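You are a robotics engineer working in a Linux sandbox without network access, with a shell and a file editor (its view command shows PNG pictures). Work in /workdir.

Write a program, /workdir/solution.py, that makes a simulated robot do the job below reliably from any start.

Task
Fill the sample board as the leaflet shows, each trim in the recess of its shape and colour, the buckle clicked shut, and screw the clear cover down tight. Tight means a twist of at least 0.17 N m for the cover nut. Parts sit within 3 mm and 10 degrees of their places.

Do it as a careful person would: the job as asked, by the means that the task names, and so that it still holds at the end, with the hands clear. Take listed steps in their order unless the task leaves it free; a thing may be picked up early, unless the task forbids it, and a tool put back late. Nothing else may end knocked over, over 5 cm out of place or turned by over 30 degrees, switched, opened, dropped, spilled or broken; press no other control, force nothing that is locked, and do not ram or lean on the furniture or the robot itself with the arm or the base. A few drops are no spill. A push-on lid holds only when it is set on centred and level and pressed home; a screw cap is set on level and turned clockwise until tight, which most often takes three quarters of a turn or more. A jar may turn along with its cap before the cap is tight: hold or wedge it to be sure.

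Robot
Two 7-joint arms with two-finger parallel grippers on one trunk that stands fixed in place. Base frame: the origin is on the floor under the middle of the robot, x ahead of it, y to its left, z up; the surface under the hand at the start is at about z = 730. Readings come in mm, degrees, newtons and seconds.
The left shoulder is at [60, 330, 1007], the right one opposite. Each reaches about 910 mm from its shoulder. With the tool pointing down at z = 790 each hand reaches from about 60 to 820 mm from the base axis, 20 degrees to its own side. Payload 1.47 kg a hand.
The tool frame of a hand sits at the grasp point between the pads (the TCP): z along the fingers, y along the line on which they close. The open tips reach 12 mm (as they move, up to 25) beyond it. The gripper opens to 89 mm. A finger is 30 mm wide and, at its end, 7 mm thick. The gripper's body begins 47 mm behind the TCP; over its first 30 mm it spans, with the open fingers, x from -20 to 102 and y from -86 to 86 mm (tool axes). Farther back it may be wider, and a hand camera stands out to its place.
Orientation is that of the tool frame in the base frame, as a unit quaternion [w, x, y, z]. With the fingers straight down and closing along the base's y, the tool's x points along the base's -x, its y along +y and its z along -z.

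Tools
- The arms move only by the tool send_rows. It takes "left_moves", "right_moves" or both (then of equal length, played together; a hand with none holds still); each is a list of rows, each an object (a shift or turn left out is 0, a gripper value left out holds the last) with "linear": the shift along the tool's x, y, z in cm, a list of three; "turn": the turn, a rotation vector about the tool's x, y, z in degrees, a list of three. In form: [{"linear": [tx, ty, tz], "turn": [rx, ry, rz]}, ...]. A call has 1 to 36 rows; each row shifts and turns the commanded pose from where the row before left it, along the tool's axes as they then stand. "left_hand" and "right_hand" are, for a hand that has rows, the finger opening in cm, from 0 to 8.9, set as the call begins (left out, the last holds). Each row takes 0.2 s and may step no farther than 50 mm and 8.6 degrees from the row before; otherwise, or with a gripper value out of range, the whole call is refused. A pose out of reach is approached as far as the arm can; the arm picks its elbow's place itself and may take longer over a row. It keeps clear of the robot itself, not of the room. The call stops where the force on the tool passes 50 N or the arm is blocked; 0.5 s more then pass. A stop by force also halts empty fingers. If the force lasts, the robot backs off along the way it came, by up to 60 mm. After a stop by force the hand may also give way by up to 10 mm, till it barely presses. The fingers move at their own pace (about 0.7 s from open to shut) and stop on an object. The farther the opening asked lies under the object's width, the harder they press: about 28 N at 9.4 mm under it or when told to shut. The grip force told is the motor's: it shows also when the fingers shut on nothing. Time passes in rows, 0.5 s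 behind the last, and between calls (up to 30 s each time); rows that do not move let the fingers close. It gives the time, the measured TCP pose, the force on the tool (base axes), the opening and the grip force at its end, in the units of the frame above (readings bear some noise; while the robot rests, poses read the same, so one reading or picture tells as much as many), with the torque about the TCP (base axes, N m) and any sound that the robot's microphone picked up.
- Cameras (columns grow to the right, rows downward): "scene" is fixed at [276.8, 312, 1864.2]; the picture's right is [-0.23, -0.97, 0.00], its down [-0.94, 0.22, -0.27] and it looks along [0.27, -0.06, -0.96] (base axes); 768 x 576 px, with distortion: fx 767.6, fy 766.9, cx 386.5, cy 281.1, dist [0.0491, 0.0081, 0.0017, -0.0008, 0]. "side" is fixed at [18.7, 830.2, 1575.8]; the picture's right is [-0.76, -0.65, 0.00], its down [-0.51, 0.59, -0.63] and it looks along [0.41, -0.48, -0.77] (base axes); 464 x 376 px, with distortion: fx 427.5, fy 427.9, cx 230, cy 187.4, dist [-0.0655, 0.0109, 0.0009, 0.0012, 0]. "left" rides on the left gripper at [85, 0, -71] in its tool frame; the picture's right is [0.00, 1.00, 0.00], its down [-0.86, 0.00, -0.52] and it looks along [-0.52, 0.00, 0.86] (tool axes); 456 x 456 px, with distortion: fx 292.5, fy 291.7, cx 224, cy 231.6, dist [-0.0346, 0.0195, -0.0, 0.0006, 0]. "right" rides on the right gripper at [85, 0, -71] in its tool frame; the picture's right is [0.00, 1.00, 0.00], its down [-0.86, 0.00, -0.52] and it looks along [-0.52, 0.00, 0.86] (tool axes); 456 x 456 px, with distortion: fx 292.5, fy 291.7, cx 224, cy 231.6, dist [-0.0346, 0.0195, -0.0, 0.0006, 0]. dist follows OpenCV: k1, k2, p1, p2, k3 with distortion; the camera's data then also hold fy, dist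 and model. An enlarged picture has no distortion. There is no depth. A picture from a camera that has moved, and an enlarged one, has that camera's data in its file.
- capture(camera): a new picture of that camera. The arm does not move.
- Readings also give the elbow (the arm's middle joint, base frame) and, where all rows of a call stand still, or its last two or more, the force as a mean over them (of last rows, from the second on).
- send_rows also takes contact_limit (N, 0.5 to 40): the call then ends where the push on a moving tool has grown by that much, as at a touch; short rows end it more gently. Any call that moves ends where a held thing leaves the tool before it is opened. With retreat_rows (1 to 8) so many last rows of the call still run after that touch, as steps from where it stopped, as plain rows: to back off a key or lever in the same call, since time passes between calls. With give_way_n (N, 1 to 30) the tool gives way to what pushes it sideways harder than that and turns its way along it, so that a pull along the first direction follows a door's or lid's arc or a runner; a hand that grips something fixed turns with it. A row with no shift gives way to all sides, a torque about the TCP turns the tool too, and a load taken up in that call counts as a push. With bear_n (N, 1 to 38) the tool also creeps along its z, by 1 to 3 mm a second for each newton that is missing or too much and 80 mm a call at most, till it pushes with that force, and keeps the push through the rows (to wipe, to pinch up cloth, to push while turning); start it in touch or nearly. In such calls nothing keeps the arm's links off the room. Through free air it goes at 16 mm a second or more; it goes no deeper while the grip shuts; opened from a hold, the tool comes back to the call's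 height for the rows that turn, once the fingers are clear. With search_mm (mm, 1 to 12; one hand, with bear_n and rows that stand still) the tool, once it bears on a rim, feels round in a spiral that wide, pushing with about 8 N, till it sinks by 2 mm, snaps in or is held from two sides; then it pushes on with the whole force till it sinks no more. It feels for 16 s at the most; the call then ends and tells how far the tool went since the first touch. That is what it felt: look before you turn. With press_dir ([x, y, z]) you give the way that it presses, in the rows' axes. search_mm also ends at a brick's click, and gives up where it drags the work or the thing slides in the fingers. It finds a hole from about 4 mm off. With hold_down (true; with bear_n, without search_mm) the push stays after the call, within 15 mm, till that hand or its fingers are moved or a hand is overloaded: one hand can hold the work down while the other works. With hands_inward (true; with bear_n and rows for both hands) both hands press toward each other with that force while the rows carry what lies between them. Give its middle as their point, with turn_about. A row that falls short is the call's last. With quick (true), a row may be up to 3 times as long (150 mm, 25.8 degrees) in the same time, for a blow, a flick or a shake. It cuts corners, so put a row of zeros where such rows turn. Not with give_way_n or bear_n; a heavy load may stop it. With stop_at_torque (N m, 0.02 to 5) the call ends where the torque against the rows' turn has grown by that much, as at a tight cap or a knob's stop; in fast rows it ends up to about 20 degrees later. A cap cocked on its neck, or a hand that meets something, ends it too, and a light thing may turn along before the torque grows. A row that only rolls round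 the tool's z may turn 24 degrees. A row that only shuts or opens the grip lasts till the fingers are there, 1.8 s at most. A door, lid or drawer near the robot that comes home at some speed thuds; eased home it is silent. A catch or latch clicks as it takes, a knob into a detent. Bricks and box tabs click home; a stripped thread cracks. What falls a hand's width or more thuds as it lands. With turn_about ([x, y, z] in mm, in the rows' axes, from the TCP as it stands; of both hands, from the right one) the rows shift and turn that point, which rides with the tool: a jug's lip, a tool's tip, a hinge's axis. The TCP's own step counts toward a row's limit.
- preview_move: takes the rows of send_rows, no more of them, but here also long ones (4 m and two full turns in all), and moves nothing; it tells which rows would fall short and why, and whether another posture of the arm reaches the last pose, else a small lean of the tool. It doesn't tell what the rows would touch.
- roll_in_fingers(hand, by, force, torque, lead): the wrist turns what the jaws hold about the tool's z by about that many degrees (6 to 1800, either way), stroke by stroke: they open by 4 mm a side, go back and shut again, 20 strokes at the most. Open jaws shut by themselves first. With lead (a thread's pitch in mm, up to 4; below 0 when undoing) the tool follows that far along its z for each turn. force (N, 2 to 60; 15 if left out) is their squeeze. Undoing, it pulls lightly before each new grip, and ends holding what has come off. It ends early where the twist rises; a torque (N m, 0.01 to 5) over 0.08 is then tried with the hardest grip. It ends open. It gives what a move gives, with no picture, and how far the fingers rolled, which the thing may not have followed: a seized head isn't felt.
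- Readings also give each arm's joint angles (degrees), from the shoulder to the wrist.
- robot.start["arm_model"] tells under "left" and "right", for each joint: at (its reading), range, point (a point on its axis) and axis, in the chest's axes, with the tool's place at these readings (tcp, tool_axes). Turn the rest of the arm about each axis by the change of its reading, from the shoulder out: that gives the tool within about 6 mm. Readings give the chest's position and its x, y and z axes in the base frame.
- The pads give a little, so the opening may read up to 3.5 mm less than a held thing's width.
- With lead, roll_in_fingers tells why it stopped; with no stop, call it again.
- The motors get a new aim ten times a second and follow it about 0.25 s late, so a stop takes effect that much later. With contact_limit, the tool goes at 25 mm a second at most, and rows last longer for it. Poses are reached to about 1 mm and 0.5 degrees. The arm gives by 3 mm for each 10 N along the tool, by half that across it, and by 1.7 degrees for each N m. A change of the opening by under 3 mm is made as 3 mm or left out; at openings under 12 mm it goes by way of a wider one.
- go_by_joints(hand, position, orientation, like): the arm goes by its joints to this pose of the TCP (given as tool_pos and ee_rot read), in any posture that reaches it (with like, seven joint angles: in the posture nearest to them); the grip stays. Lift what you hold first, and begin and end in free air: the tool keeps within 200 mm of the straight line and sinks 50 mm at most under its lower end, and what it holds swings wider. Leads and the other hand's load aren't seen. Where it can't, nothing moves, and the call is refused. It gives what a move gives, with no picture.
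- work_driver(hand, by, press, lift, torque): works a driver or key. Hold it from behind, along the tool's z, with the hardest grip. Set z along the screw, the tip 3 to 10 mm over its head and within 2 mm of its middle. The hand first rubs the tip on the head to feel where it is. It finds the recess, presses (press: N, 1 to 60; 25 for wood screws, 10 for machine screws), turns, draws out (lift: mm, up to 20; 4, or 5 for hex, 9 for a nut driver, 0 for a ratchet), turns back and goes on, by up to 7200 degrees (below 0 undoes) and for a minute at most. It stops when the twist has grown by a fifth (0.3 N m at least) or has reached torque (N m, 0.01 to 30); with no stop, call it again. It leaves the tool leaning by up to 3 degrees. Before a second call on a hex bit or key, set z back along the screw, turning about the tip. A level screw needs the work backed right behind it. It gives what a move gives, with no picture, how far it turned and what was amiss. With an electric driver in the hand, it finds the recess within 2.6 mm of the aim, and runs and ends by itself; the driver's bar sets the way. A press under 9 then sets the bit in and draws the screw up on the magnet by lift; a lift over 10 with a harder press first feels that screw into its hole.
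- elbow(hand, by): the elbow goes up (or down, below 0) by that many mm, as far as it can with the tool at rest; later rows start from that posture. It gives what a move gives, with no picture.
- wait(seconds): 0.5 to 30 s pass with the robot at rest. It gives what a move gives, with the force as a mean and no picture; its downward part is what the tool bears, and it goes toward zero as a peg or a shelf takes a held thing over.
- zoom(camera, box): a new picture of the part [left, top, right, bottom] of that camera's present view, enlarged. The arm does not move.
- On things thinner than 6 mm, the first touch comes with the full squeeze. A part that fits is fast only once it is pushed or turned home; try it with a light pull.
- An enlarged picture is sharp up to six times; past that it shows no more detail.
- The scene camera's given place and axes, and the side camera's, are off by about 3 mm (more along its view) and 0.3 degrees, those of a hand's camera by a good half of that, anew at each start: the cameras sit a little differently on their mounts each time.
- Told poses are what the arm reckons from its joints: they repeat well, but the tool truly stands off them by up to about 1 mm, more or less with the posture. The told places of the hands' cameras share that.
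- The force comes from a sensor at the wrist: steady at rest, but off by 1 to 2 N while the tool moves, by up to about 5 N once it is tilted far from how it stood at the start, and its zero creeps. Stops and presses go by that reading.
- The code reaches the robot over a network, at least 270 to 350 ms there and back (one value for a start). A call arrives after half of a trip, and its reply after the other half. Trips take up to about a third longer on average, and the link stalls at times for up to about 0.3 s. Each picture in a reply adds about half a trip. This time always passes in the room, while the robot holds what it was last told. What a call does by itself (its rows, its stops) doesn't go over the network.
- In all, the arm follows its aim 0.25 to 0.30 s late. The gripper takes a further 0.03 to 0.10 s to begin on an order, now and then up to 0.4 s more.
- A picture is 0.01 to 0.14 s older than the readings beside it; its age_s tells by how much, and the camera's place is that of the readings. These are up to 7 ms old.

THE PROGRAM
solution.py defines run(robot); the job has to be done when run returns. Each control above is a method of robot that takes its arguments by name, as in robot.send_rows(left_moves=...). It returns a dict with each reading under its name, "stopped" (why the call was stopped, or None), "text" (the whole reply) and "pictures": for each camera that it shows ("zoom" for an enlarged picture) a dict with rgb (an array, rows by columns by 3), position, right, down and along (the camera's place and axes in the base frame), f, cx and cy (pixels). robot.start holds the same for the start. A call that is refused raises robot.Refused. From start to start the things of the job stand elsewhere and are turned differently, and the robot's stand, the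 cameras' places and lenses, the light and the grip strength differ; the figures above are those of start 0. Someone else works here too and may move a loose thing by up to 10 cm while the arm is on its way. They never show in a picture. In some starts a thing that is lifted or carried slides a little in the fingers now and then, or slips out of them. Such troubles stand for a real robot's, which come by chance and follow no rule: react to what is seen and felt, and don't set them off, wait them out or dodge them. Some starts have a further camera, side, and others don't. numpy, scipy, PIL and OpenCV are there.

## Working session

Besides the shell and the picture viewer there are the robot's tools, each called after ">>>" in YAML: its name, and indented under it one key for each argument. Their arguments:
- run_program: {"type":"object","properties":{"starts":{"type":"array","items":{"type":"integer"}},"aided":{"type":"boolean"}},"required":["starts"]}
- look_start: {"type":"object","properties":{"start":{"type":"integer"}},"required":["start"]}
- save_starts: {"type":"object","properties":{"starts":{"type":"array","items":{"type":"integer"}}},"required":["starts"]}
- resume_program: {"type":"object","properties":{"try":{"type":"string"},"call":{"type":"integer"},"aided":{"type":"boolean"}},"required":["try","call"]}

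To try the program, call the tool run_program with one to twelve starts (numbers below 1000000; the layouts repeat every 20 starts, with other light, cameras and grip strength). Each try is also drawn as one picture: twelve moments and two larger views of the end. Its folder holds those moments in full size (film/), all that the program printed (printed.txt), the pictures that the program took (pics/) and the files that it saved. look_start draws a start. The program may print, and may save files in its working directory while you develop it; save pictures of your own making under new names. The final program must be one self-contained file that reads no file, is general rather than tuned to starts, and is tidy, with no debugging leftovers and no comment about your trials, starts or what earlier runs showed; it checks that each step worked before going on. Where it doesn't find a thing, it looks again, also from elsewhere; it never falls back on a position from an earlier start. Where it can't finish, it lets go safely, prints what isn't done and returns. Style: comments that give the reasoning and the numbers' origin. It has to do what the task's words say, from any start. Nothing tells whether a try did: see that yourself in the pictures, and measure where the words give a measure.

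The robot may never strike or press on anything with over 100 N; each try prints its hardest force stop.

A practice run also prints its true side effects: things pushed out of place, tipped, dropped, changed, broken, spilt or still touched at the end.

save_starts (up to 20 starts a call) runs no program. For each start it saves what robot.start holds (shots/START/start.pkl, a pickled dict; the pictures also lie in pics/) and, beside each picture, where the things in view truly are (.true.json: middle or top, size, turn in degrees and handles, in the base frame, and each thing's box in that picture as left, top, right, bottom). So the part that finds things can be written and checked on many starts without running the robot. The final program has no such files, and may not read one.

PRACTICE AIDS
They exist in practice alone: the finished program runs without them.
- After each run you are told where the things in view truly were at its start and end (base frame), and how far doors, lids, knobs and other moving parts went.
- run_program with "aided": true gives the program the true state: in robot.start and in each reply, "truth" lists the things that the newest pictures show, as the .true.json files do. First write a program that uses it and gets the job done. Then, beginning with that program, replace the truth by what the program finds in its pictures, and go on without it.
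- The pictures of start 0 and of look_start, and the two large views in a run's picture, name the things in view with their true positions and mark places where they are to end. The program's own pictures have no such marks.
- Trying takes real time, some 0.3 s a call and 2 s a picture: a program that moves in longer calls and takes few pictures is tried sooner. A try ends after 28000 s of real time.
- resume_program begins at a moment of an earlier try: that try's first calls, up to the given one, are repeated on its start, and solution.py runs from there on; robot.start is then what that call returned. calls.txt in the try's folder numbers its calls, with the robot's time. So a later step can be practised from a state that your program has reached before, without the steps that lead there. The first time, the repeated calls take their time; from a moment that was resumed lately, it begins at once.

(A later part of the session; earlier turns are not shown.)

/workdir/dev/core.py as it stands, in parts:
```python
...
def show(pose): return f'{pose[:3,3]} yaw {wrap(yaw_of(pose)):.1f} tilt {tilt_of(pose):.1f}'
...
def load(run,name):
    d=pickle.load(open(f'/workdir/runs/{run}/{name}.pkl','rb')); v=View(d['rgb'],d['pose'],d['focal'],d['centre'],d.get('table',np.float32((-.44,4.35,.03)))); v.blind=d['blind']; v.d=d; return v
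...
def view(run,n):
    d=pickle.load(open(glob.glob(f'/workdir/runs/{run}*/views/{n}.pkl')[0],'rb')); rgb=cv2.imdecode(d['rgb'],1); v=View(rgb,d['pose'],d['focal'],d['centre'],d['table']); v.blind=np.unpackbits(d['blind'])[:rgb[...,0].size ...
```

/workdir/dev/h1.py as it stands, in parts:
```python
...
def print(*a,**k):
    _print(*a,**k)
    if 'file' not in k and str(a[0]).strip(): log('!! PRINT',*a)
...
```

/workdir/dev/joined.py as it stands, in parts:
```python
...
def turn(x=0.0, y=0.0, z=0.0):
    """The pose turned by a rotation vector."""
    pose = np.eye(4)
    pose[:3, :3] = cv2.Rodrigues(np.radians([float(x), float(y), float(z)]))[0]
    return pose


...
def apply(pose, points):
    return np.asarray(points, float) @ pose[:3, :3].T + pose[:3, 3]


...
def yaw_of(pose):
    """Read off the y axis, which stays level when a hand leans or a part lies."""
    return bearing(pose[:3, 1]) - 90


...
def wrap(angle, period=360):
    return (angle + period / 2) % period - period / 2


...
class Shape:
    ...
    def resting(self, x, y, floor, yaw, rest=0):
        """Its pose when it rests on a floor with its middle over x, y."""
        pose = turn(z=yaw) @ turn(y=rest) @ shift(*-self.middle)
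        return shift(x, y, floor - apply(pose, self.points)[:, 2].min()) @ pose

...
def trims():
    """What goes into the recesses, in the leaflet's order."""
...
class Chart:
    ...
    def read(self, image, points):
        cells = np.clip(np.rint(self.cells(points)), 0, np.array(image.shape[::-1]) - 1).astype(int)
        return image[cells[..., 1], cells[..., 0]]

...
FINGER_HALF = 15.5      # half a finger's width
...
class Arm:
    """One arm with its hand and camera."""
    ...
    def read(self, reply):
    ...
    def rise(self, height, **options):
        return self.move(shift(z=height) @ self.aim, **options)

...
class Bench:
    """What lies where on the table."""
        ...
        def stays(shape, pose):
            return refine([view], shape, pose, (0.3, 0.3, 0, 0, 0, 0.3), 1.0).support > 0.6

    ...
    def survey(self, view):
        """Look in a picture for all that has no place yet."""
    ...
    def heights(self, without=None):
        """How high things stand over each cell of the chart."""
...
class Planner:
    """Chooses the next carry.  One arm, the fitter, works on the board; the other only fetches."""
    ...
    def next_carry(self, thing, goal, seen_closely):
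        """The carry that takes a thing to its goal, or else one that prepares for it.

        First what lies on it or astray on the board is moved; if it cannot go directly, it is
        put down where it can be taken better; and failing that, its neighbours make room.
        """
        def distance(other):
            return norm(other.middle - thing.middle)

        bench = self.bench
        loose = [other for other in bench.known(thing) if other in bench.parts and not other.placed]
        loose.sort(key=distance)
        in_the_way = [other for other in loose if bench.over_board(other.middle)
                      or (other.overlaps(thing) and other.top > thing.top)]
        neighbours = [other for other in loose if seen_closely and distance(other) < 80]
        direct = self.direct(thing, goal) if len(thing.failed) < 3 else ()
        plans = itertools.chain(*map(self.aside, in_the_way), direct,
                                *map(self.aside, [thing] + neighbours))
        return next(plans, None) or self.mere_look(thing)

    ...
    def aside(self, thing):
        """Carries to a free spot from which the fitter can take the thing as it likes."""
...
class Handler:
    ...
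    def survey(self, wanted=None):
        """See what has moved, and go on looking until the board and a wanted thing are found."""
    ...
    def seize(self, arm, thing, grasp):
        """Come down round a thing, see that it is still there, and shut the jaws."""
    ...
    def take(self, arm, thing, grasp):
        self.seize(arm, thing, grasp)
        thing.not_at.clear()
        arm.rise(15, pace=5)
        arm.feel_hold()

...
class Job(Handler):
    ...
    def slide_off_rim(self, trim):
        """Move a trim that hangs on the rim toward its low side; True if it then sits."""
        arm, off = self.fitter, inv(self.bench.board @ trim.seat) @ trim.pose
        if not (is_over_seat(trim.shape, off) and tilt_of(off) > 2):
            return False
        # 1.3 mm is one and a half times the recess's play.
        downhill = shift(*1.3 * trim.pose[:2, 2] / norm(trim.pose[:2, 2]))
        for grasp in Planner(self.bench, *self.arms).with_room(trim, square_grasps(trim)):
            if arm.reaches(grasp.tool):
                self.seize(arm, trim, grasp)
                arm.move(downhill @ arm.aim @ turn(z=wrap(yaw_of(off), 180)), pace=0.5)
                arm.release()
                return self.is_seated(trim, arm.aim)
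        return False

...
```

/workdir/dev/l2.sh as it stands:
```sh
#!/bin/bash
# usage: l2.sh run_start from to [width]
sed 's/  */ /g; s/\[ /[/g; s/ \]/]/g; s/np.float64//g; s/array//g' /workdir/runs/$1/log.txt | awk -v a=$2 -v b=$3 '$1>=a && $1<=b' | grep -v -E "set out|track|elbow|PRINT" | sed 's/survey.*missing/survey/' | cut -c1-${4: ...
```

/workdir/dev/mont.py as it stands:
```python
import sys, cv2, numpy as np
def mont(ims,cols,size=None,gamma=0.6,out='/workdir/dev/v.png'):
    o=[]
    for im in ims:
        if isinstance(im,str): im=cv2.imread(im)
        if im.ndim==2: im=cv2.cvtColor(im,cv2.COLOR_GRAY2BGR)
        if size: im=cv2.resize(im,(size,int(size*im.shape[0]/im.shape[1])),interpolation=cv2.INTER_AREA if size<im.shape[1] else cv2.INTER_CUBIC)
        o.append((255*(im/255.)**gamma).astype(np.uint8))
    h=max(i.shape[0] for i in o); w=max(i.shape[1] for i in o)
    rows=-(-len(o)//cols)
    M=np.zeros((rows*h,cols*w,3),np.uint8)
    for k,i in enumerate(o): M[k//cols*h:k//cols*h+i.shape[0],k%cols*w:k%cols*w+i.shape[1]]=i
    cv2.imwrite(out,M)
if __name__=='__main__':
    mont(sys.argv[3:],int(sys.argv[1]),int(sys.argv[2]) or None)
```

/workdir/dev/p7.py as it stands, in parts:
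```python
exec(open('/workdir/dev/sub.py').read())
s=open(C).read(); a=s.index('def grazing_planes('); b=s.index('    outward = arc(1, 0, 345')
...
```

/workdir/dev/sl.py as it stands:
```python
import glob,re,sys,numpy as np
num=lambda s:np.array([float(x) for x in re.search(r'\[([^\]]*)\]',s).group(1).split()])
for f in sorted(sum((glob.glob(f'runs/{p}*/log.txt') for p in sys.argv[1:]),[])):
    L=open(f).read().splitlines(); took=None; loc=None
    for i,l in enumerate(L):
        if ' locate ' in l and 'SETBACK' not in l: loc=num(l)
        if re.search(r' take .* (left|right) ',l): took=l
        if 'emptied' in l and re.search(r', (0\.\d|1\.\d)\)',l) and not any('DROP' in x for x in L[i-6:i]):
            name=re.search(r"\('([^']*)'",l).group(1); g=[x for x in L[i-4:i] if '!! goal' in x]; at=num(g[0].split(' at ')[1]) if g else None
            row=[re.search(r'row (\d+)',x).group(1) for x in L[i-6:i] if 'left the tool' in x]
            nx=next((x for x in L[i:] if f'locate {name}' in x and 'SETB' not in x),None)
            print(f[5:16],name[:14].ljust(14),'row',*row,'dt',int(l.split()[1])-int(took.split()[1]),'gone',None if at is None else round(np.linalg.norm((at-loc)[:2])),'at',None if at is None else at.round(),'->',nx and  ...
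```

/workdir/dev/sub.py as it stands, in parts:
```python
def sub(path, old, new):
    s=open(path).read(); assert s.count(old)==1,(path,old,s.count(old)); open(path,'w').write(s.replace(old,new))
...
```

View /workdir/dev/v.png

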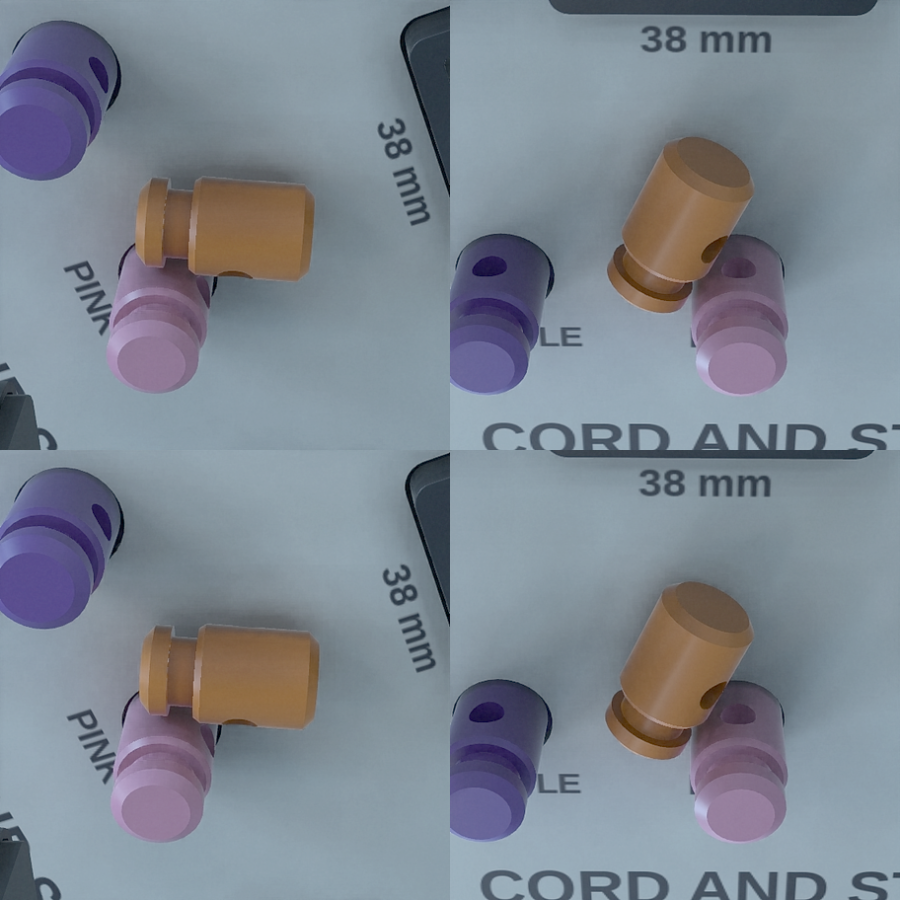

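```bash
cd /workdir && python3 dev/sl.py 032 | cut -c1-200 | tail -30; echo; dev/l2.sh 032_start87 525 575 220; echo; dev/l2.sh 032_start88 535 575 170
```

```text
032_start80 orange toggle  row 18 dt 14 gone 512 at [484. 363.  85.] -> ([-1.0, -31.0, 23.0], '90.0')
032_start82 blue rope lock row 18 dt 5 gone 243 at [467.  90.  93.] -> ([24.0, -8.0, 10.0], '26.7')
032_start84 green rope loc row 29 dt 8 gone 251 at [596. 154.  65.] -> ([-32.0, -22.0, 15.0], '9.8')
032_start85 green rope loc row 19 dt 6 gone 283 at [ 527. -109.   68.] -> ([-4.0, -1.0, 21.0], '25.5')
032_start85 orange toggle  row 7 dt 4 gone 46 at [630. 195.  70.] -> ([18.0, -6.0, -0.0], '0.0')
032_start85 cover          row 10 dt 5 gone 578 at [521. 353.  99.] -> None
032_start85 near cover nut row 6 dt 4 gone 33 at [356. 155.  66.] -> ([-12.0, -20.0, 0.0], '2.2')
032_start87 cover          row 4 dt 2 gone None at None -> None
032_start87 far cover nut  row 10 dt 5 gone 79 at [423. 141.  85.] -> ([20.0, -25.0, 13.0], '180.0')
032_start89 green rope loc row 22 dt 7 gone 189 at [384. -50.  67.] -> ([-21.0, -0.0, 8.0], '27.1')
032_start91 red rope lock  row 35 dt 9 gone 313 at [487. 192.  65.] -> ([-21.0, -1.0, 16.0], '0.0')
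032_start91 near cover nut row 10 dt 5 gone 74 at [313. -51.  85.] -> ([35.0, -19.0, 13.0], '180.0')

 529 1136 board [564.92 250.93 0.64] yaw -90.0 tilt 0.0 sup [0.96, 0.96] view 150
 529 1136 DONE check_trims
 540 1152 cover [527.54 563.28 0.69] yaw 176.0 tilt 0.0 rel [-312.35 -37.38 0.05] yaw -94.0 tilt 0.0 sup [0.74, 0.74] view 152
 544 1164 take cover left square polar [26. 523. 33. 150. -0. 0.] gap 40 24.0 24.1 27.7 N held [0.01 -0. 33.02] F [0.9 -1.3 -0.1] sup [0.7] view 153
 545 1166 !! stopped send_rows stopped in row 4 (left hand): the held thing left the tool; the commanded pose is now the measured one
 545 1166 !! SETBACK in take the cover has slipped sup [] view 153
 545 1166 emptied [('cover', 0.0)]
 546 1167 !! stopped send_rows stopped in row 1 (left hand): the held thing left the tool; the commanded pose is now the measured one
 546 1167 !! SETBACK in pass_over the left hand did not get where it should sup [] view 153
 546 1167 !! goal [172.67 640.2 320.] yaw -110.0 tilt 180.0 at [527.8 564.4 49.2] yaw 176.1 tilt 179.8 [-19. 26. -7.9 116.2 5.8 38.1 -34.6]
 557 1174 recheck lost [] board True
 557 1174 survey [] sup [0.82, 0.93, 0.9] view 154
 569 1199 board [564.93 250.65 0.5] yaw -90.0 tilt 0.0 sup [0.97, 0.96] view 156
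 569 1199 check [0.39 0.35 -0.1] yaw -0.1 tilt 0.6 0.89 True
 569 1199 check [-0.65 -0.3 -0.33] yaw 0.1 tilt 0.9 0.86 True
 569 1199 check [-0.76 -0.55 -0.45] yaw 0.1 tilt 0.5 0.9 True
 569 1199 check [-0.9 0.05 -0.54] yaw -0.4 tilt 0.7 0.88 True
 569 1199 check [-0.66 0.47 -0.4] yaw -0.3 tilt 0.2 0.94 True
 569 1199 check [0.37 0.58 -0.23] yaw 0.3 tilt 0.1 0.85 True
 569 1199 check [-0.19 0.09 0.39] yaw 0.0 tilt 0.9 0.65 True
 569 1199 check [-0.53 0.35 -0.6] yaw 0.5 tilt 0.3 0.84 True
 569 1199 check [0.19 0.43 -0.66] yaw 0.0 tilt 0.6 0.79 True
 569 1199 check [0.48 -0.34 -0.73] yaw -0.4 tilt 1.3 0.73 True
 569 1199 check [0.21 -0.35 0.34] yaw -1.2 tilt 1.5 0.75 True
 569 1199 check [0.32 0.24 -0.4] yaw 1.1 tilt 2.2 0.72 True
 569 1199 check [-0.43 0.49 -0.59] yaw -0.0 tilt 0.9 0.81 True
 569 1199 check [-0.63 0.44 -0.54] yaw -0.0 tilt 1.0 0.81 True
 569 1199 check [0.4 0.77 -0.7] yaw 0.0 tilt 3.1 0.77 True
 569 1199 DONE check_trims

 541 1135 nut [-0.34 0.02 5.42] 335 preload 0.01 21.2 sup [0.69] view 156
 544 1142 turn (300, 20, 0.08) False 300 (21.2, 28.0, ([-2.3, 0.6, 0.6]))
 550 1151 nut [-0.04 -0.04 4.48] 335 preload -0.01 21.2 sup [0.7] view 158
 553 1156 turn (300, 20, 0.08) True 129 (21.2, 27.6, ([0.7, -0.7, 0.5]))
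 559 1164 nut [-0.12 0.14 3.72] 105 preload 0.0 22.0 sup [0.69] view 160
 561 1169 turn (-230, 20, 0.3) False -230 (22.0, 27.4, ([-0.9, -0.3, 2.8]))
 567 1176 nut [0.3 0.12 4.88] 335 preload -0.01 22.0 sup [0.72] view 162
 570 1184 turn (300, 20, 0.08) False 300 (22.0, 27.6, ([-0.2, -0.3, 0.7]))
```

```bash
cd /workdir && for s in 85 90; do echo == $s; grep -E '!!' runs/032_start$s/log.txt | grep -v heard | sed 's/  */ /g' | cut -c1-170; done
```

```text
== 85
 87 195 !! stopped send_rows stopped in row 19 (left hand): the held thing left the tool; the commanded pose is now the measured one
 87 195 !! SETBACK in pass_over the green rope lock has slipped sup [] view 21
 87 195 !! goal [588.82 100.86 58.34] yaw -89.9 tilt 179.8 at [ 527.4 -109.4 68.3] yaw 179.8 tilt 179.9 [ 53. 44.9 -13.4 81.3 11.7 55.1 36.5]
 87 195 !! PRINT Setback with the green rope lock: the green rope lock has slipped.
 243 520 !! NOT seated 38 mm strap ring [-0.53 -1.14 0.87] yaw 0.4 tilt 3.9 sup [0.83, 0.83] view 63
 253 538 !! slide True
 450 957 !! stopped send_rows stopped in row 7 (left hand): the held thing left the tool; the commanded pose is now the measured one
 450 957 !! SETBACK in pass_over the orange toggle has slipped sup [] view 128
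 450 957 !! goal [457. 254.39 64.68] yaw -149.8 tilt 179.9 at [629.6 195.2 70.3] yaw 56.8 tilt 179.6 [ -4.9 35.2 21.3 99.4 -16.3 48.1 -99.5]
 450 957 !! PRINT Setback with the orange toggle: the orange toggle has slipped.
 571 1207 !! stopped send_rows stopped in row 10 (left hand): the held thing left the tool; the commanded pose is now the measured one
 571 1207 !! SETBACK in pass_over the cover has slipped sup [] view 155
 571 1207 !! goal [515.29 150.87 93.92] yaw 90.1 tilt 179.9 at [521.2 352.7 98.9] yaw 137.4 tilt 179.9 [ 9. 10.6 -11.9 129.1 3.1 40.6 -47.7]
 571 1207 !! PRINT Setback with the cover: the cover has slipped.
 791 1576 !! stopped send_rows stopped in row 6 (left hand): the held thing left the tool; the commanded pose is now the measured one
 791 1576 !! SETBACK in pass_over the near cover nut has slipped sup [] view 200
 791 1576 !! goal [420.25 288. 105.34] yaw 15.4 tilt 177.8 at [356. 154.7 66.4] yaw 87.6 tilt 179.4 [ 41.1 -3.9 -10.8 154.1 -0.7 30.2 -61.5]
 791 1576 !! PRINT Setback with the near cover nut: the near cover nut has slipped.
 906 1791 !! PRINT The board is filled and its cover is tight.
== 90
 91 227 !! SETBACK in locate the green rope lock is not where it was sup [0.06, 0.17, 0.17, 0.19] view 22
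 91 227 !! PRINT Setback with the green rope lock: the green rope lock is not where it was.
 225 509 !! NOT seated 38 mm strap ring [-1.25 0.48 1.62] yaw -0.7 tilt 4.2 sup [0.75, 0.75] view 61
 235 527 !! NOT seated 38 mm strap ring [-1.38 0.17 1.61] yaw 0.4 tilt 4.1 sup [0.69, 0.69] view 64
 235 527 !! slide False
 245 546 !! NOT seated 38 mm strap ring [-1.15 0.26 1.55] yaw 0.4 tilt 3.8 sup [0.71, 0.71] view 67
 245 546 !! slide False
 285 611 !! NOT seated 38 mm strap ring [-0.8 -0.36 1.11] yaw 0.9 tilt 3.7 sup [0.71, 0.71] view 74
 295 630 !! NOT seated 38 mm strap ring [-0.88 -0.23 0.84] yaw -0.5 tilt 4.8 sup [0.76, 0.76] view 77
 295 630 !! slide False
 305 649 !! slide True
 345 715 !! NOT seated 25 mm strap ring [-0.73 -0.14 0.89] yaw 0.1 tilt 5.2 sup [0.73, 0.73] view 87
 355 733 !! slide True
 938 1946 !! PRINT The board is filled and its cover is tight.
```

```bash
cd /workdir && cat dev/sub.py; dev/l2.sh 032_start90 205 310 170; cat dev/e4.py | head -70
```

```text
def sub(path, old, new):
    s=open(path).read(); assert s.count(old)==1,(path,old,s.count(old)); open(path,'w').write(s.replace(old,new))
A,B,C,D,E,F,G=['/workdir/src/'+n+'.py' for n in 'a_geometry b_vision c_finding d_arm e_bench f_handler g_job'.split()]
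H='/workdir/dev/h1.py'
 205 473 SEATED white rope lock [0.11 0.26 -0.07] yaw 0.9 tilt 0.8 sup [0.8, 0.8] view 54
 210 484 locate 38 mm strap ring [510.08 -134.29 18.14] yaw -89.8 tilt 0.0 moved [-0.84 -0.65 -0.86] sup [0.19, 0.12, 0.19, 0.85] view 56
 214 491 take 38 mm strap ring left square polar [-46. 647. 45. 316. -0. -0.] gap 46 33.5 33.6 27.6 N held [0.78 0. 26.46] F [0.8 -0.2 0.1] sup [0.95] view 57
 218 496 hold [-0.98 0.17 -0.02] [-0.22 -0.66 -1.28] sup [0.79] view 59
 220 502 lower [0.35 0.88 1.93] 0.3 F [0.7 0.1 0.3]
 225 509 !! NOT seated 38 mm strap ring [-1.25 0.48 1.62] yaw -0.7 tilt 4.2 sup [0.75, 0.75] view 61
 229 518 take 38 mm strap ring left square polar [-35. 508. 38. 304. -0. -0.] gap 46 33.8 33.6 28.1 N held [0.22 0. 25.97] F [-0.8 0.5 4.1] sup [0.84] view 62
 235 527 !! NOT seated 38 mm strap ring [-1.38 0.17 1.61] yaw 0.4 tilt 4.1 sup [0.69, 0.69] view 64
 235 527 !! slide False
 239 538 take 38 mm strap ring left square polar [-35. 508. 38. 125. 0. 0.] gap 46 33.7 33.6 27.8 N held [-1.53 -0. 26.15] F [-1.3 0. 2.9] sup [0.62] view 65
 245 546 !! NOT seated 38 mm strap ring [-1.15 0.26 1.55] yaw 0.4 tilt 3.8 sup [0.71, 0.71] view 67
 245 546 !! slide False
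 249 553 locate 38 mm strap ring [477.81 41.25 13.58] yaw -90.3 tilt 5.1 moved [-0.01 0.11 -0.25] sup [0.12, 0.18, 0.66, 0.8] view 69
 253 565 take 38 mm strap ring left square polar [-35. 508. 39. 304. -0. -0.] gap 46 33.7 33.6 27.9 N held [1.07 0. 25.62] F [1.1 -0.6 2.7] sup [0.66] view 70
 257 568 hold [-1.25 0.14 -0.64] [-1.67 -2.11 0.69] sup [0.51, 0.73, 0.88] view 72
 259 574 lower [0.1 0.18 3.64] 0.1 F [0. -0.1 1.]
 262 578 lower [0.33 -0.67 3.53] 0.1 F [0.2 -0.2 0.7]
 265 583 lower [0.13 0.95 3.53] 0.1 F [0.3 -0.1 0.5]
 268 587 lower [0.21 -0.33 3.54] -0.5 F [0.2 0. 0.5]
 271 591 lower [0.53 0.11 3.54] 0.1 F [0. 0.1 0.8]
 274 595 lower [-0.21 -0.06 3.64] -0.0 F [0.4 -0.2 0.5]
 277 600 lower [0.34 0.13 3.44] 0.1 F [0.3 -0.4 0.8]
 280 604 lower [-0.11 -0.22 3.43] 0.1 F [0.3 -0.1 1.]
 285 611 !! NOT seated 38 mm strap ring [-0.8 -0.36 1.11] yaw 0.9 tilt 3.7 sup [0.71, 0.71] view 74
 289 621 take 38 mm strap ring left square polar [-35. 508. 38. 126. 0. 0.] gap 46 33.5 33.6 27.6 N held [-1.09 -0. 26.28] F [0.8 -2.1 2.4] sup [0.6] view 75
 295 630 !! NOT seated 38 mm strap ring [-0.88 -0.23 0.84] yaw -0.5 tilt 4.8 sup [0.76, 0.76] view 77
 295 630 !! slide False
 299 640 take 38 mm strap ring left square polar [-35. 508. 39. 305. -0. -0.] gap 46 33.5 33.6 27.7 N held [0.87 0. 25.96] F [1.7 -0.2 2.7] sup [0.66] view 78
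 305 649 SEATED 38 mm strap ring [0.45 0.12 -0.42] yaw -0.3 tilt 0.5 sup [0.67, 0.67] view 80
 305 649 !! slide True
 309 658 locate 25 mm strap ring [510.13 -209.22 18.22] yaw -89.8 tilt 0.0 moved [-1.08 -0.64 -0.78] sup [0.1, 0.1, 0.19, 0.82] view 82
# practice: let go of each part once over an awkward place
_fetch=Handler.fetch
def fetch(s,thing,seat):
    r=_fetch(s,thing,seat)
    if thing not in H.dropped and thing in H.todrop:
        H.dropped.append(thing); arm,b,rng=s.fitter,s.bench,H.rng
        kind=rng.choice(H.kinds)
        if kind=='gap':
            p=apply(b.rack,(-115,rng.uniform(-70,30),0)); q=apply(inv(b.board),p); q[0]=148+(q[0]-148)*rng.uniform(0,1); p=apply(b.board,q)
        elif kind=='rack': p=apply(b.rack,(rng.uniform(-115,20),rng.uniform(-100,20),0))
        else: p=apply(b.board,(rng.uniform(-100,150),rng.uniform(-107,90),0))
        log('!! DROP',thing.name,kind)
        way=rng.choice((0,25))
        s.travel(arm,arm.over(shift(p[0],p[1]-way,0),75,np.clip(arm.linkage.polar(arm.aim)[3],60,300)))
        arm.move(shift(y=2*way,z=.01)@arm.aim,gap=arm.gap+15); arm.rise(30); arm.grip(0); s.feel_hold(arm)
    return r
Handler.fetch=fetch
def prepare(job):
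    b=job.bench; H.dropped=[]; H.rng=np.random.default_rng(int(job.cameras[0].whole.focal*1000))
    H.kinds=['gap','gap','rack','rack','board']; H.todrop=b.parts
    job.steps={t:job.steps[t] for t in b.trims+[b.plug]}
```

```bash
cd /workdir && for f in runs/02[5-9]*/log.txt runs/03*/log.txt; do grep -E "NOT seated|slide|SEATED|take " $f | sed 's/  */ /g; s/\[ /[/g; s/ \]/]/g' | awk -v f=$(basename $(dirname $f)) '/slide/{print f, $NF, "|", p3, "|", p2, "|", p1} {p3=p2; p2=p1; p1=$0; if($0~/slide/){p1=p2;p2=p3}}' | sed -E 's/ sup [^|]*//g; s/[0-9]+ [0-9]+ (!! )?(NOT seated|SEATED|take)//g; s/left square polar.*N held//; s/truth err[^|]*//g; s/ mm (strap|ladder)//g' | cut -c1-210; done | tail -40
```

```text
027_start56 True |   20 ring [1.34 0.04 1.2] yaw -0.6 tilt 6.4 |   20 ring  [0.13 -0. 25.97] F [0. -1.2 -0.5]|   20 ring [0.26 0.14 -1.04] yaw -0.2 tilt 0.3 
028_start62 True |   20 buckle [-0.2 -0.75 0.34] yaw -0.5 tilt 4.3 |   20 buckle  [-0.93 0. 27.5] F [-0.1 0.6 -0.3]|   20 buckle [0.24 -0.87 -0.56] yaw 0.3 tilt 0.7 
028_start66 False |   38 ring [-1.21 0.3 1.72] yaw 0.2 tilt 3.6 |   38 ring  [-0.47 -0. 25.11] F [-0.2 0.9 2.6]|   38 ring [-0.9 -0.55 0.96] yaw -0.4 tilt 4.5 
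028_start66 True |   38 ring [-0.9 -0.55 0.96] yaw -0.4 tilt 4.5 |   38 ring  [2.47 -0. 25.89] F [-0.3 -1.2 2.1]|   38 ring [-0.49 -0.15 -0.24] yaw 0.2 tilt 0.6 
028_start68 False |   20 buckle [0.23 -0.15 -1.08] yaw 0.0 tilt 0.5 |   buckle socket  [0.05 0. 30.09] F [0. 0.1 0.]|   buckle socket [-6.29 0.18 1.9] yaw 0.2 tilt 5.9 
028_start68 False |   buckle socket  [0.05 0. 30.09] F [0. 0.1 0.]|   buckle socket [-6.29 0.18 1.9] yaw 0.2 tilt 5.9 
028_start68 False |   buckle socket [-1.07 -0.16 0.89] yaw 0.7 tilt 4.3 |   buckle socket  [0.24 0. 28.65] F [-0.6 0.4 2.8]|   buckle socket [-0.13 0.25 1.13] yaw -0.4 tilt 3.8 
028_start68 True |   buckle socket [-0.13 0.25 1.13] yaw -0.4 tilt 3.8 |   buckle socket  [0.92 -0. 27.51] F [0. -0.3 -0.3]|   buckle socket [0.18 0.41 -0.68] yaw 0.4 tilt 0.8 
031_start77 False |   purple toggle [0.18 -0.14 -0.65] yaw 0.9 tilt 1.3 |   orange toggle  [1.06 0. 32.24] F [0.3 0.4 0.3]|   orange toggle [-0.35 -0.34 -1.05] yaw 6.2 tilt 0.5 
031_start77 False |   orange toggle  [1.06 0. 32.24] F [0.3 0.4 0.3]|   orange toggle [-0.35 -0.34 -1.05] yaw 6.2 tilt 0.5 
031_start79 False |   20 buckle [-0.71 0.04 -0.84] yaw 0.3 tilt 0.3 |   buckle socket  [-0.2 0. 29.61] F [-0.4 0.1 -0.2]|   buckle socket [1.12 -0.38 -0.34] yaw -0.6 tilt 0.0 
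031_start79 False |   buckle socket  [-0.2 0. 29.61] F [-0.4 0.1 -0.2]|   buckle socket [1.12 -0.38 -0.34] yaw -0.6 tilt 0.0 
032_start83 False |   buckle socket [0.6 -0.53 -0.07] yaw 0.2 tilt 1.0|   pink toggle  [0.6 -0. 33.31] F [-0.2 1.1 0.8]|   pink toggle [0.25 -0.24 -0.16] yaw 8.0 tilt 2.4
032_start83 False |   pink toggle  [0.6 -0. 33.31] F [-0.2 1.1 0.8]|   pink toggle [0.25 -0.24 -0.16] yaw 8.0 tilt 2.4
032_start84 True |   25 ring [-0.25 0.65 1.23] yaw 0.2 tilt 5.1|   25 ring  [-0.11 -0. 28.36] F [0. 0.3 0.5]|   25 ring [0.05 -0.32 -0.57] yaw -1.0 tilt 0.3
032_start84 True |   20 ring [-0.64 -0.13 0.72] yaw 0.3 tilt 5.2|   20 ring  [-0.53 0. 26.99] F [-0.3 0. 0.1]|   20 ring [0.61 -0.07 -0.73] yaw -0.4 tilt 0.5
032_start85 True |   38 ring [-0.53 -1.14 0.87] yaw 0.4 tilt 3.9|   38 ring  [0.11 -0. 26.38] F [0.8 0.4 2.4]|   38 ring [0.62 0.29 -0.44] yaw 0.2 tilt 0.8
032_start88 False |   buckle socket [0.34 0.17 -0.69] yaw -0.4 tilt 0.4|   pink toggle  [-0.57 0. 33.5] F [0. -0.6 0.5]|   pink toggle [0.37 -0.34 -0.52] yaw 178.2 tilt 0.0
032_start88 False |   pink toggle  [-0.57 0. 33.5] F [0. -0.6 0.5]|   pink toggle [0.37 -0.34 -0.52] yaw 178.2 tilt 0.0
032_start90 False |   38 ring [-1.25 0.48 1.62] yaw -0.7 tilt 4.2|   38 ring  [0.22 0. 25.97] F [-0.8 0.5 4.1]|   38 ring [-1.38 0.17 1.61] yaw 0.4 tilt 4.1
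032_start90 False |   38 ring [-1.38 0.17 1.61] yaw 0.4 tilt 4.1|   38 ring  [-1.53 -0. 26.15] F [-1.3 0. 2.9]|   38 ring [-1.15 0.26 1.55] yaw 0.4 tilt 3.8
032_start90 False |   38 ring [-0.8 -0.36 1.11] yaw 0.9 tilt 3.7|   38 ring  [-1.09 -0. 26.28] F [0.8 -2.1 2.4]|   38 ring [-0.88 -0.23 0.84] yaw -0.5 tilt 4.8
032_start90 True |   38 ring [-0.88 -0.23 0.84] yaw -0.5 tilt 4.8|   38 ring  [0.87 0. 25.96] F [1.7 -0.2 2.7]|   38 ring [0.45 0.12 -0.42] yaw -0.3 tilt 0.5
032_start90 True |   25 ring [-0.73 -0.14 0.89] yaw 0.1 tilt 5.2|   25 ring  [0.33 0. 27.04] F [1.4 -0.3 2.2]|   25 ring [-0.26 -0.2 -0.77] yaw 1.3 tilt 0.3
```

```bash
cd /workdir && cat > /tmp/p.py <<'E'
exec(open('/workdir/dev/sub.py').read())
sub(G,"""                self.seize(arm, trim, grasp)
""","""                self.seize(arm, trim, grasp)
                arm.rise(1.2)       # the tips may bear 4 N on the board and would drag it along
""")
sub(E,"""        neighbours = [other for other in loose if seen_closely and distance(other) < 80]
        direct = self.direct(thing, goal) if len(thing.failed) < 3 else ()
        plans = itertools.chain(*map(self.aside, in_the_way), direct,
                                *map(self.aside, [thing] + neighbours))
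""","""        # Seated trims come last, and only those within a finger's width; a shut buckle stays.
        seated = [trim for trim in bench.trims if trim.placed and trim is not bench.socket
                  and distance(trim) < trim.shape.width / 2 + thing.shape.radius + FINGER_HALF]
        neighbours = [other for other in loose if distance(other) < 80]
        neighbours += sorted(seated, key=lambda trim: distance(trim) - trim.top)
        direct = self.direct(thing, goal) if len(thing.failed) < 3 else ()
        plans = itertools.chain(*map(self.aside, in_the_way), direct, self.aside(thing),
                                *map(self.aside, neighbours if seen_closely else ()))
""")
sub(F,"""        self.seize(arm, thing, grasp)
        thing.not_at.clear()
""","""        self.seize(arm, thing, grasp)
        thing.placed = thing.done = False
        thing.not_at.clear()
""")
E
python3 /tmp/p.py; cat dev/g7.py | head -40; sed -n 1,12p runs/032_start80/calls.txt | cut -c1-150; sed -n 360,376p runs/032_start80/calls.txt | cut -c1-120
```

```text
exec(open('/workdir/dev/core.py').read())
b=Bench(); T={t.name:t for t in b.parts}; ims=[]
for r,n,k,name,*g in eval(sys.argv[1]):
    n=n or len(glob.glob(f'runs/{r}*/views/*'))
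    V=[view(r,j) for j in range(n-k+1,n+1)]; d=V[0].d; b.board=d['board']; b.rack=d.get('rack')
    if b.rack is None: v=view(r,8); v.blind[:]=False; b.rack=find_rack(v,b.chart,b.chart.paints(v,10)[0])
    for t in b.parts: t.pose=d['poses'].get(t.name)
    t=T[name]
    if g: t.pose=t.shape.resting(*g[0],0)
    for v in V:
        v.slabs=[(hull(s),s[:,2].max()) for s in b.slabs()]
    V=[v.without([s for o in b.known(t) for s in o.solids if o.top>t.middle[2] and norm(o.middle-t.middle)>12]) for v in V]
    t0=time.time(); f=find_nearby(V,t.shape,t.colour,t.pose); m=apply(f.pose,t.shape.middle)
    tr=min(d.get('truth') or [dict(centre=[0,0,0],tilt=0,yaw=0)],key=lambda x:norm(np.array(x['centre'])-(0,0,730)-m))
    print(name,n,m,round(wrap(yaw_of(f.pose))),round(tilt_of(f.pose)),'sup',round(f.support,2),round(time.time()-t0,1),'s | truth',tr['centre'],tr['yaw'],tr['tilt'])
    ims+=[cv2.resize(draw(v,[(t.shape,f.pose)]),(240,240),interpolation=cv2.INTER_AREA) for v in V]
mont(ims,8,gamma=1)
1 0.3 s zoom
2 0.9 s zoom
3 6.6 s go_by_joints
4 7.0 s zoom
5 7.6 s zoom
6 13.0 s go_by_joints
7 13.4 s zoom
8 14.0 s zoom
9 14.6 s zoom
10 15.1 s zoom
11 15.7 s zoom
12 16.3 s zoom
360 776.0 s send_rows
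361 777.7 s send_rows
362 786.0 s send_rows
363 790.3 s send_rows
364 798.3 s send_rows
365 799.6 s go_by_joints
366 800.0 s zoom
367 800.5 s zoom
368 801.1 s zoom
369 801.8 s zoom
370 802.4 s zoom
371 803.0 s zoom
372 803.5 s zoom
373 804.1 s zoom
374 804.7 s zoom
375 811.9 s go_by_joints
376 817.1 s send_rows
```

```bash
cd /workdir && ls shots | head -30 | tr '\n' ' '; cat > dev/j2.py <<'E'
exec(open('/workdir/dev/core.py').read())
class R: start=pickle.load(open('/workdir/shots/0/start.pkl','rb')); Refused=Exception
arms=[Arm(R,s) for s in ('left','right')]
v=view('032_start80',124); b=Bench(); b.board,b.rack=v.d['board'],v.d['rack']
T={t.name:t for t in b.parts+[b.cover]}
for k,p in v.d['poses'].items(): T[k].pose=p
for t in b.trims[:-1]: t.placed=t.done=True
o=view('032_start80',118); b.bare[0,0]=True; b.survey(o)
t=T['orange toggle']
t0=time.time(); c=Planner(b,*arms).next_carry(t,b.board@t.seat,True)
print(c.arm.side,c.thing.name,c.grasp.kind,show(inv(b.board)@c.grasp.tool),c.goal is not None and show(c.goal),time.time()-t0)
c.thing.pose=c.goal; c.thing.placed=False
t0=time.time(); c=Planner(b,*arms).next_carry(t,b.board@t.seat,True)
print(c.arm.side,c.thing.name,c.grasp.kind,show(inv(b.board)@c.grasp.tool),c.goal is not None and show(c.goal),time.time()-t0)
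E
python3 dev/j2.py
```

```text
0 1 10 11 12 13 14 15 16 17 18 19 2 20 21 22 23 24 25 26 27 28 29 3 30 31 32 33 34 35 left pink toggle square [-28.   -58.    54.37] yaw -90.0 tilt 180.0 [345. 195.   0.] yaw -160.3 tilt 0.0 1.989786148071289
left orange toggle rough [-36.83 -44.47  41.89] yaw 0.0 tilt 180.0 [336.04 460.58   7.5 ] yaw 46.4 tilt 90.0 0.9639544486999512
```

```bash
cd /workdir && nproc && cat > dev/j3.py <<'E'
exec(open('/workdir/dev/core.py').read())
from multiprocessing import Pool
class R: start=pickle.load(open('/workdir/shots/0/start.pkl','rb')); Refused=Exception
arms=[Arm(R,s) for s in ('left','right')]
v=view('032_start80',124); b=Bench(); b.board,b.rack=v.d['board'],v.d['rack']
T={t.name:t for t in b.parts+[b.cover]}
def reset():
    for k,p in v.d['poses'].items(): T[k].pose=p
    for t in b.trims[:-1]: t.placed=t.done=True
reset(); o=view('032_start80',118); b.bare[0,0]=True; b.survey(o)
def trial(seed):
    cv2.setNumThreads(1)
    rng=np.random.default_rng(seed); reset(); t=T['orange toggle']
    h=b.heights(t)
    # roll it until it meets something
    while True:
        p=np.array([rng.uniform(-175,175),rng.uniform(-130,130),0]); yaw=rng.uniform(0,360); p=apply(b.board,p)
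        fl=b.chart.read(h,p[None])[0]
        if fl>15.5: continue
        ok=lambda p: (b.chart.read(h,apply(t.shape.resting(p[0],p[1],fl,yaw,90),t.shape.skin))<=np.maximum(apply(t.shape.resting(p[0],p[1],fl,yaw,90),t.shape.skin)[:,2],fl)+.3).all() and b.chart.read(h,p[None])[0]==fl
        if not ok(p): continue
        d=turn(z=yaw)[:3,1]; k=0
        while ok(p+d) and k<60: p=p+d; k+=1
        if k<60 and b.chart.read(h,(p+d)[None])[0]==fl: break
    t.pose=t.shape.resting(p[0],p[1],fl,yaw,90); out=[]; where=apply(inv(b.board),t.middle).round()
    for _ in range(8):
        c=Planner(b,*arms).next_carry(t,b.board@t.seat,True)
        out.append((c.thing.name,c.grasp.kind))
        if c.thing is t: break
        c.thing.pose=c.goal; c.thing.placed=False
    return where,round(wrap(yaw-yaw_of(b.board))),out
with Pool(int(sys.argv[2])) as P: res=P.map(trial,range(int(sys.argv[1])))
from collections import Counter
print(Counter(str(r[2]) for r in res))
for r in res:
    if len(r[2])>1 or r[2][-1][1] is None: print(r)
E
time OMP_NUM_THREADS=1 timeout 550 python3 dev/j3.py 200 4
```

```text
2
real	9m10.010s
user	0m1.159s
sys	0m0.459s
```

```bash
cd /workdir && pkill -f j3.py; sed -i 's/^with Pool.*/res=list(map(trial,range(int(sys.argv[1]),int(sys.argv[2]))))/' dev/j3.py && time (OMP_NUM_THREADS=1 timeout 500 python3 dev/j3.py 0 80 > /tmp/a.txt & OMP_NUM_THREADS=1 timeout 500 python3 dev/j3.py 80 160 > /tmp/b.txt; wait); cat /tmp/a.txt /tmp/b.txt | cut -c1-400
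```

```text
Counter({"[('orange toggle', 'rough')]": 64, "[('orange toggle', 'swing')]": 16})
Counter({"[('orange toggle', 'rough')]": 67, "[('orange toggle', 'swing')]": 12, "[('orange toggle', None)]": 1})
(array([168.,  75.,   7.]), -56, [('orange toggle', None)])
real	1m27.737s
user	2m43.779s
sys	0m0.883s
```

```bash
cd /workdir && cat dev/build.sh && dev/build.sh dev/h1.py && tail -3 solution.py | cut -c1-100
```

```text
#!/bin/bash
# usage: build.sh [dev harness files...]
cd /workdir; cat src/*.py "$@" > solution.py; python3 -m py_compile solution.py && wc -l solution.py; rm -rf __pycache__
2454 solution.py
    except Exception: log('!!',traceback.format_exc())
    log('real',round(time.time()-H.t0),{k:round(v) for k,v in H.spent.items()},'cpu',round(time.proc
    _print(' '*3000)
```

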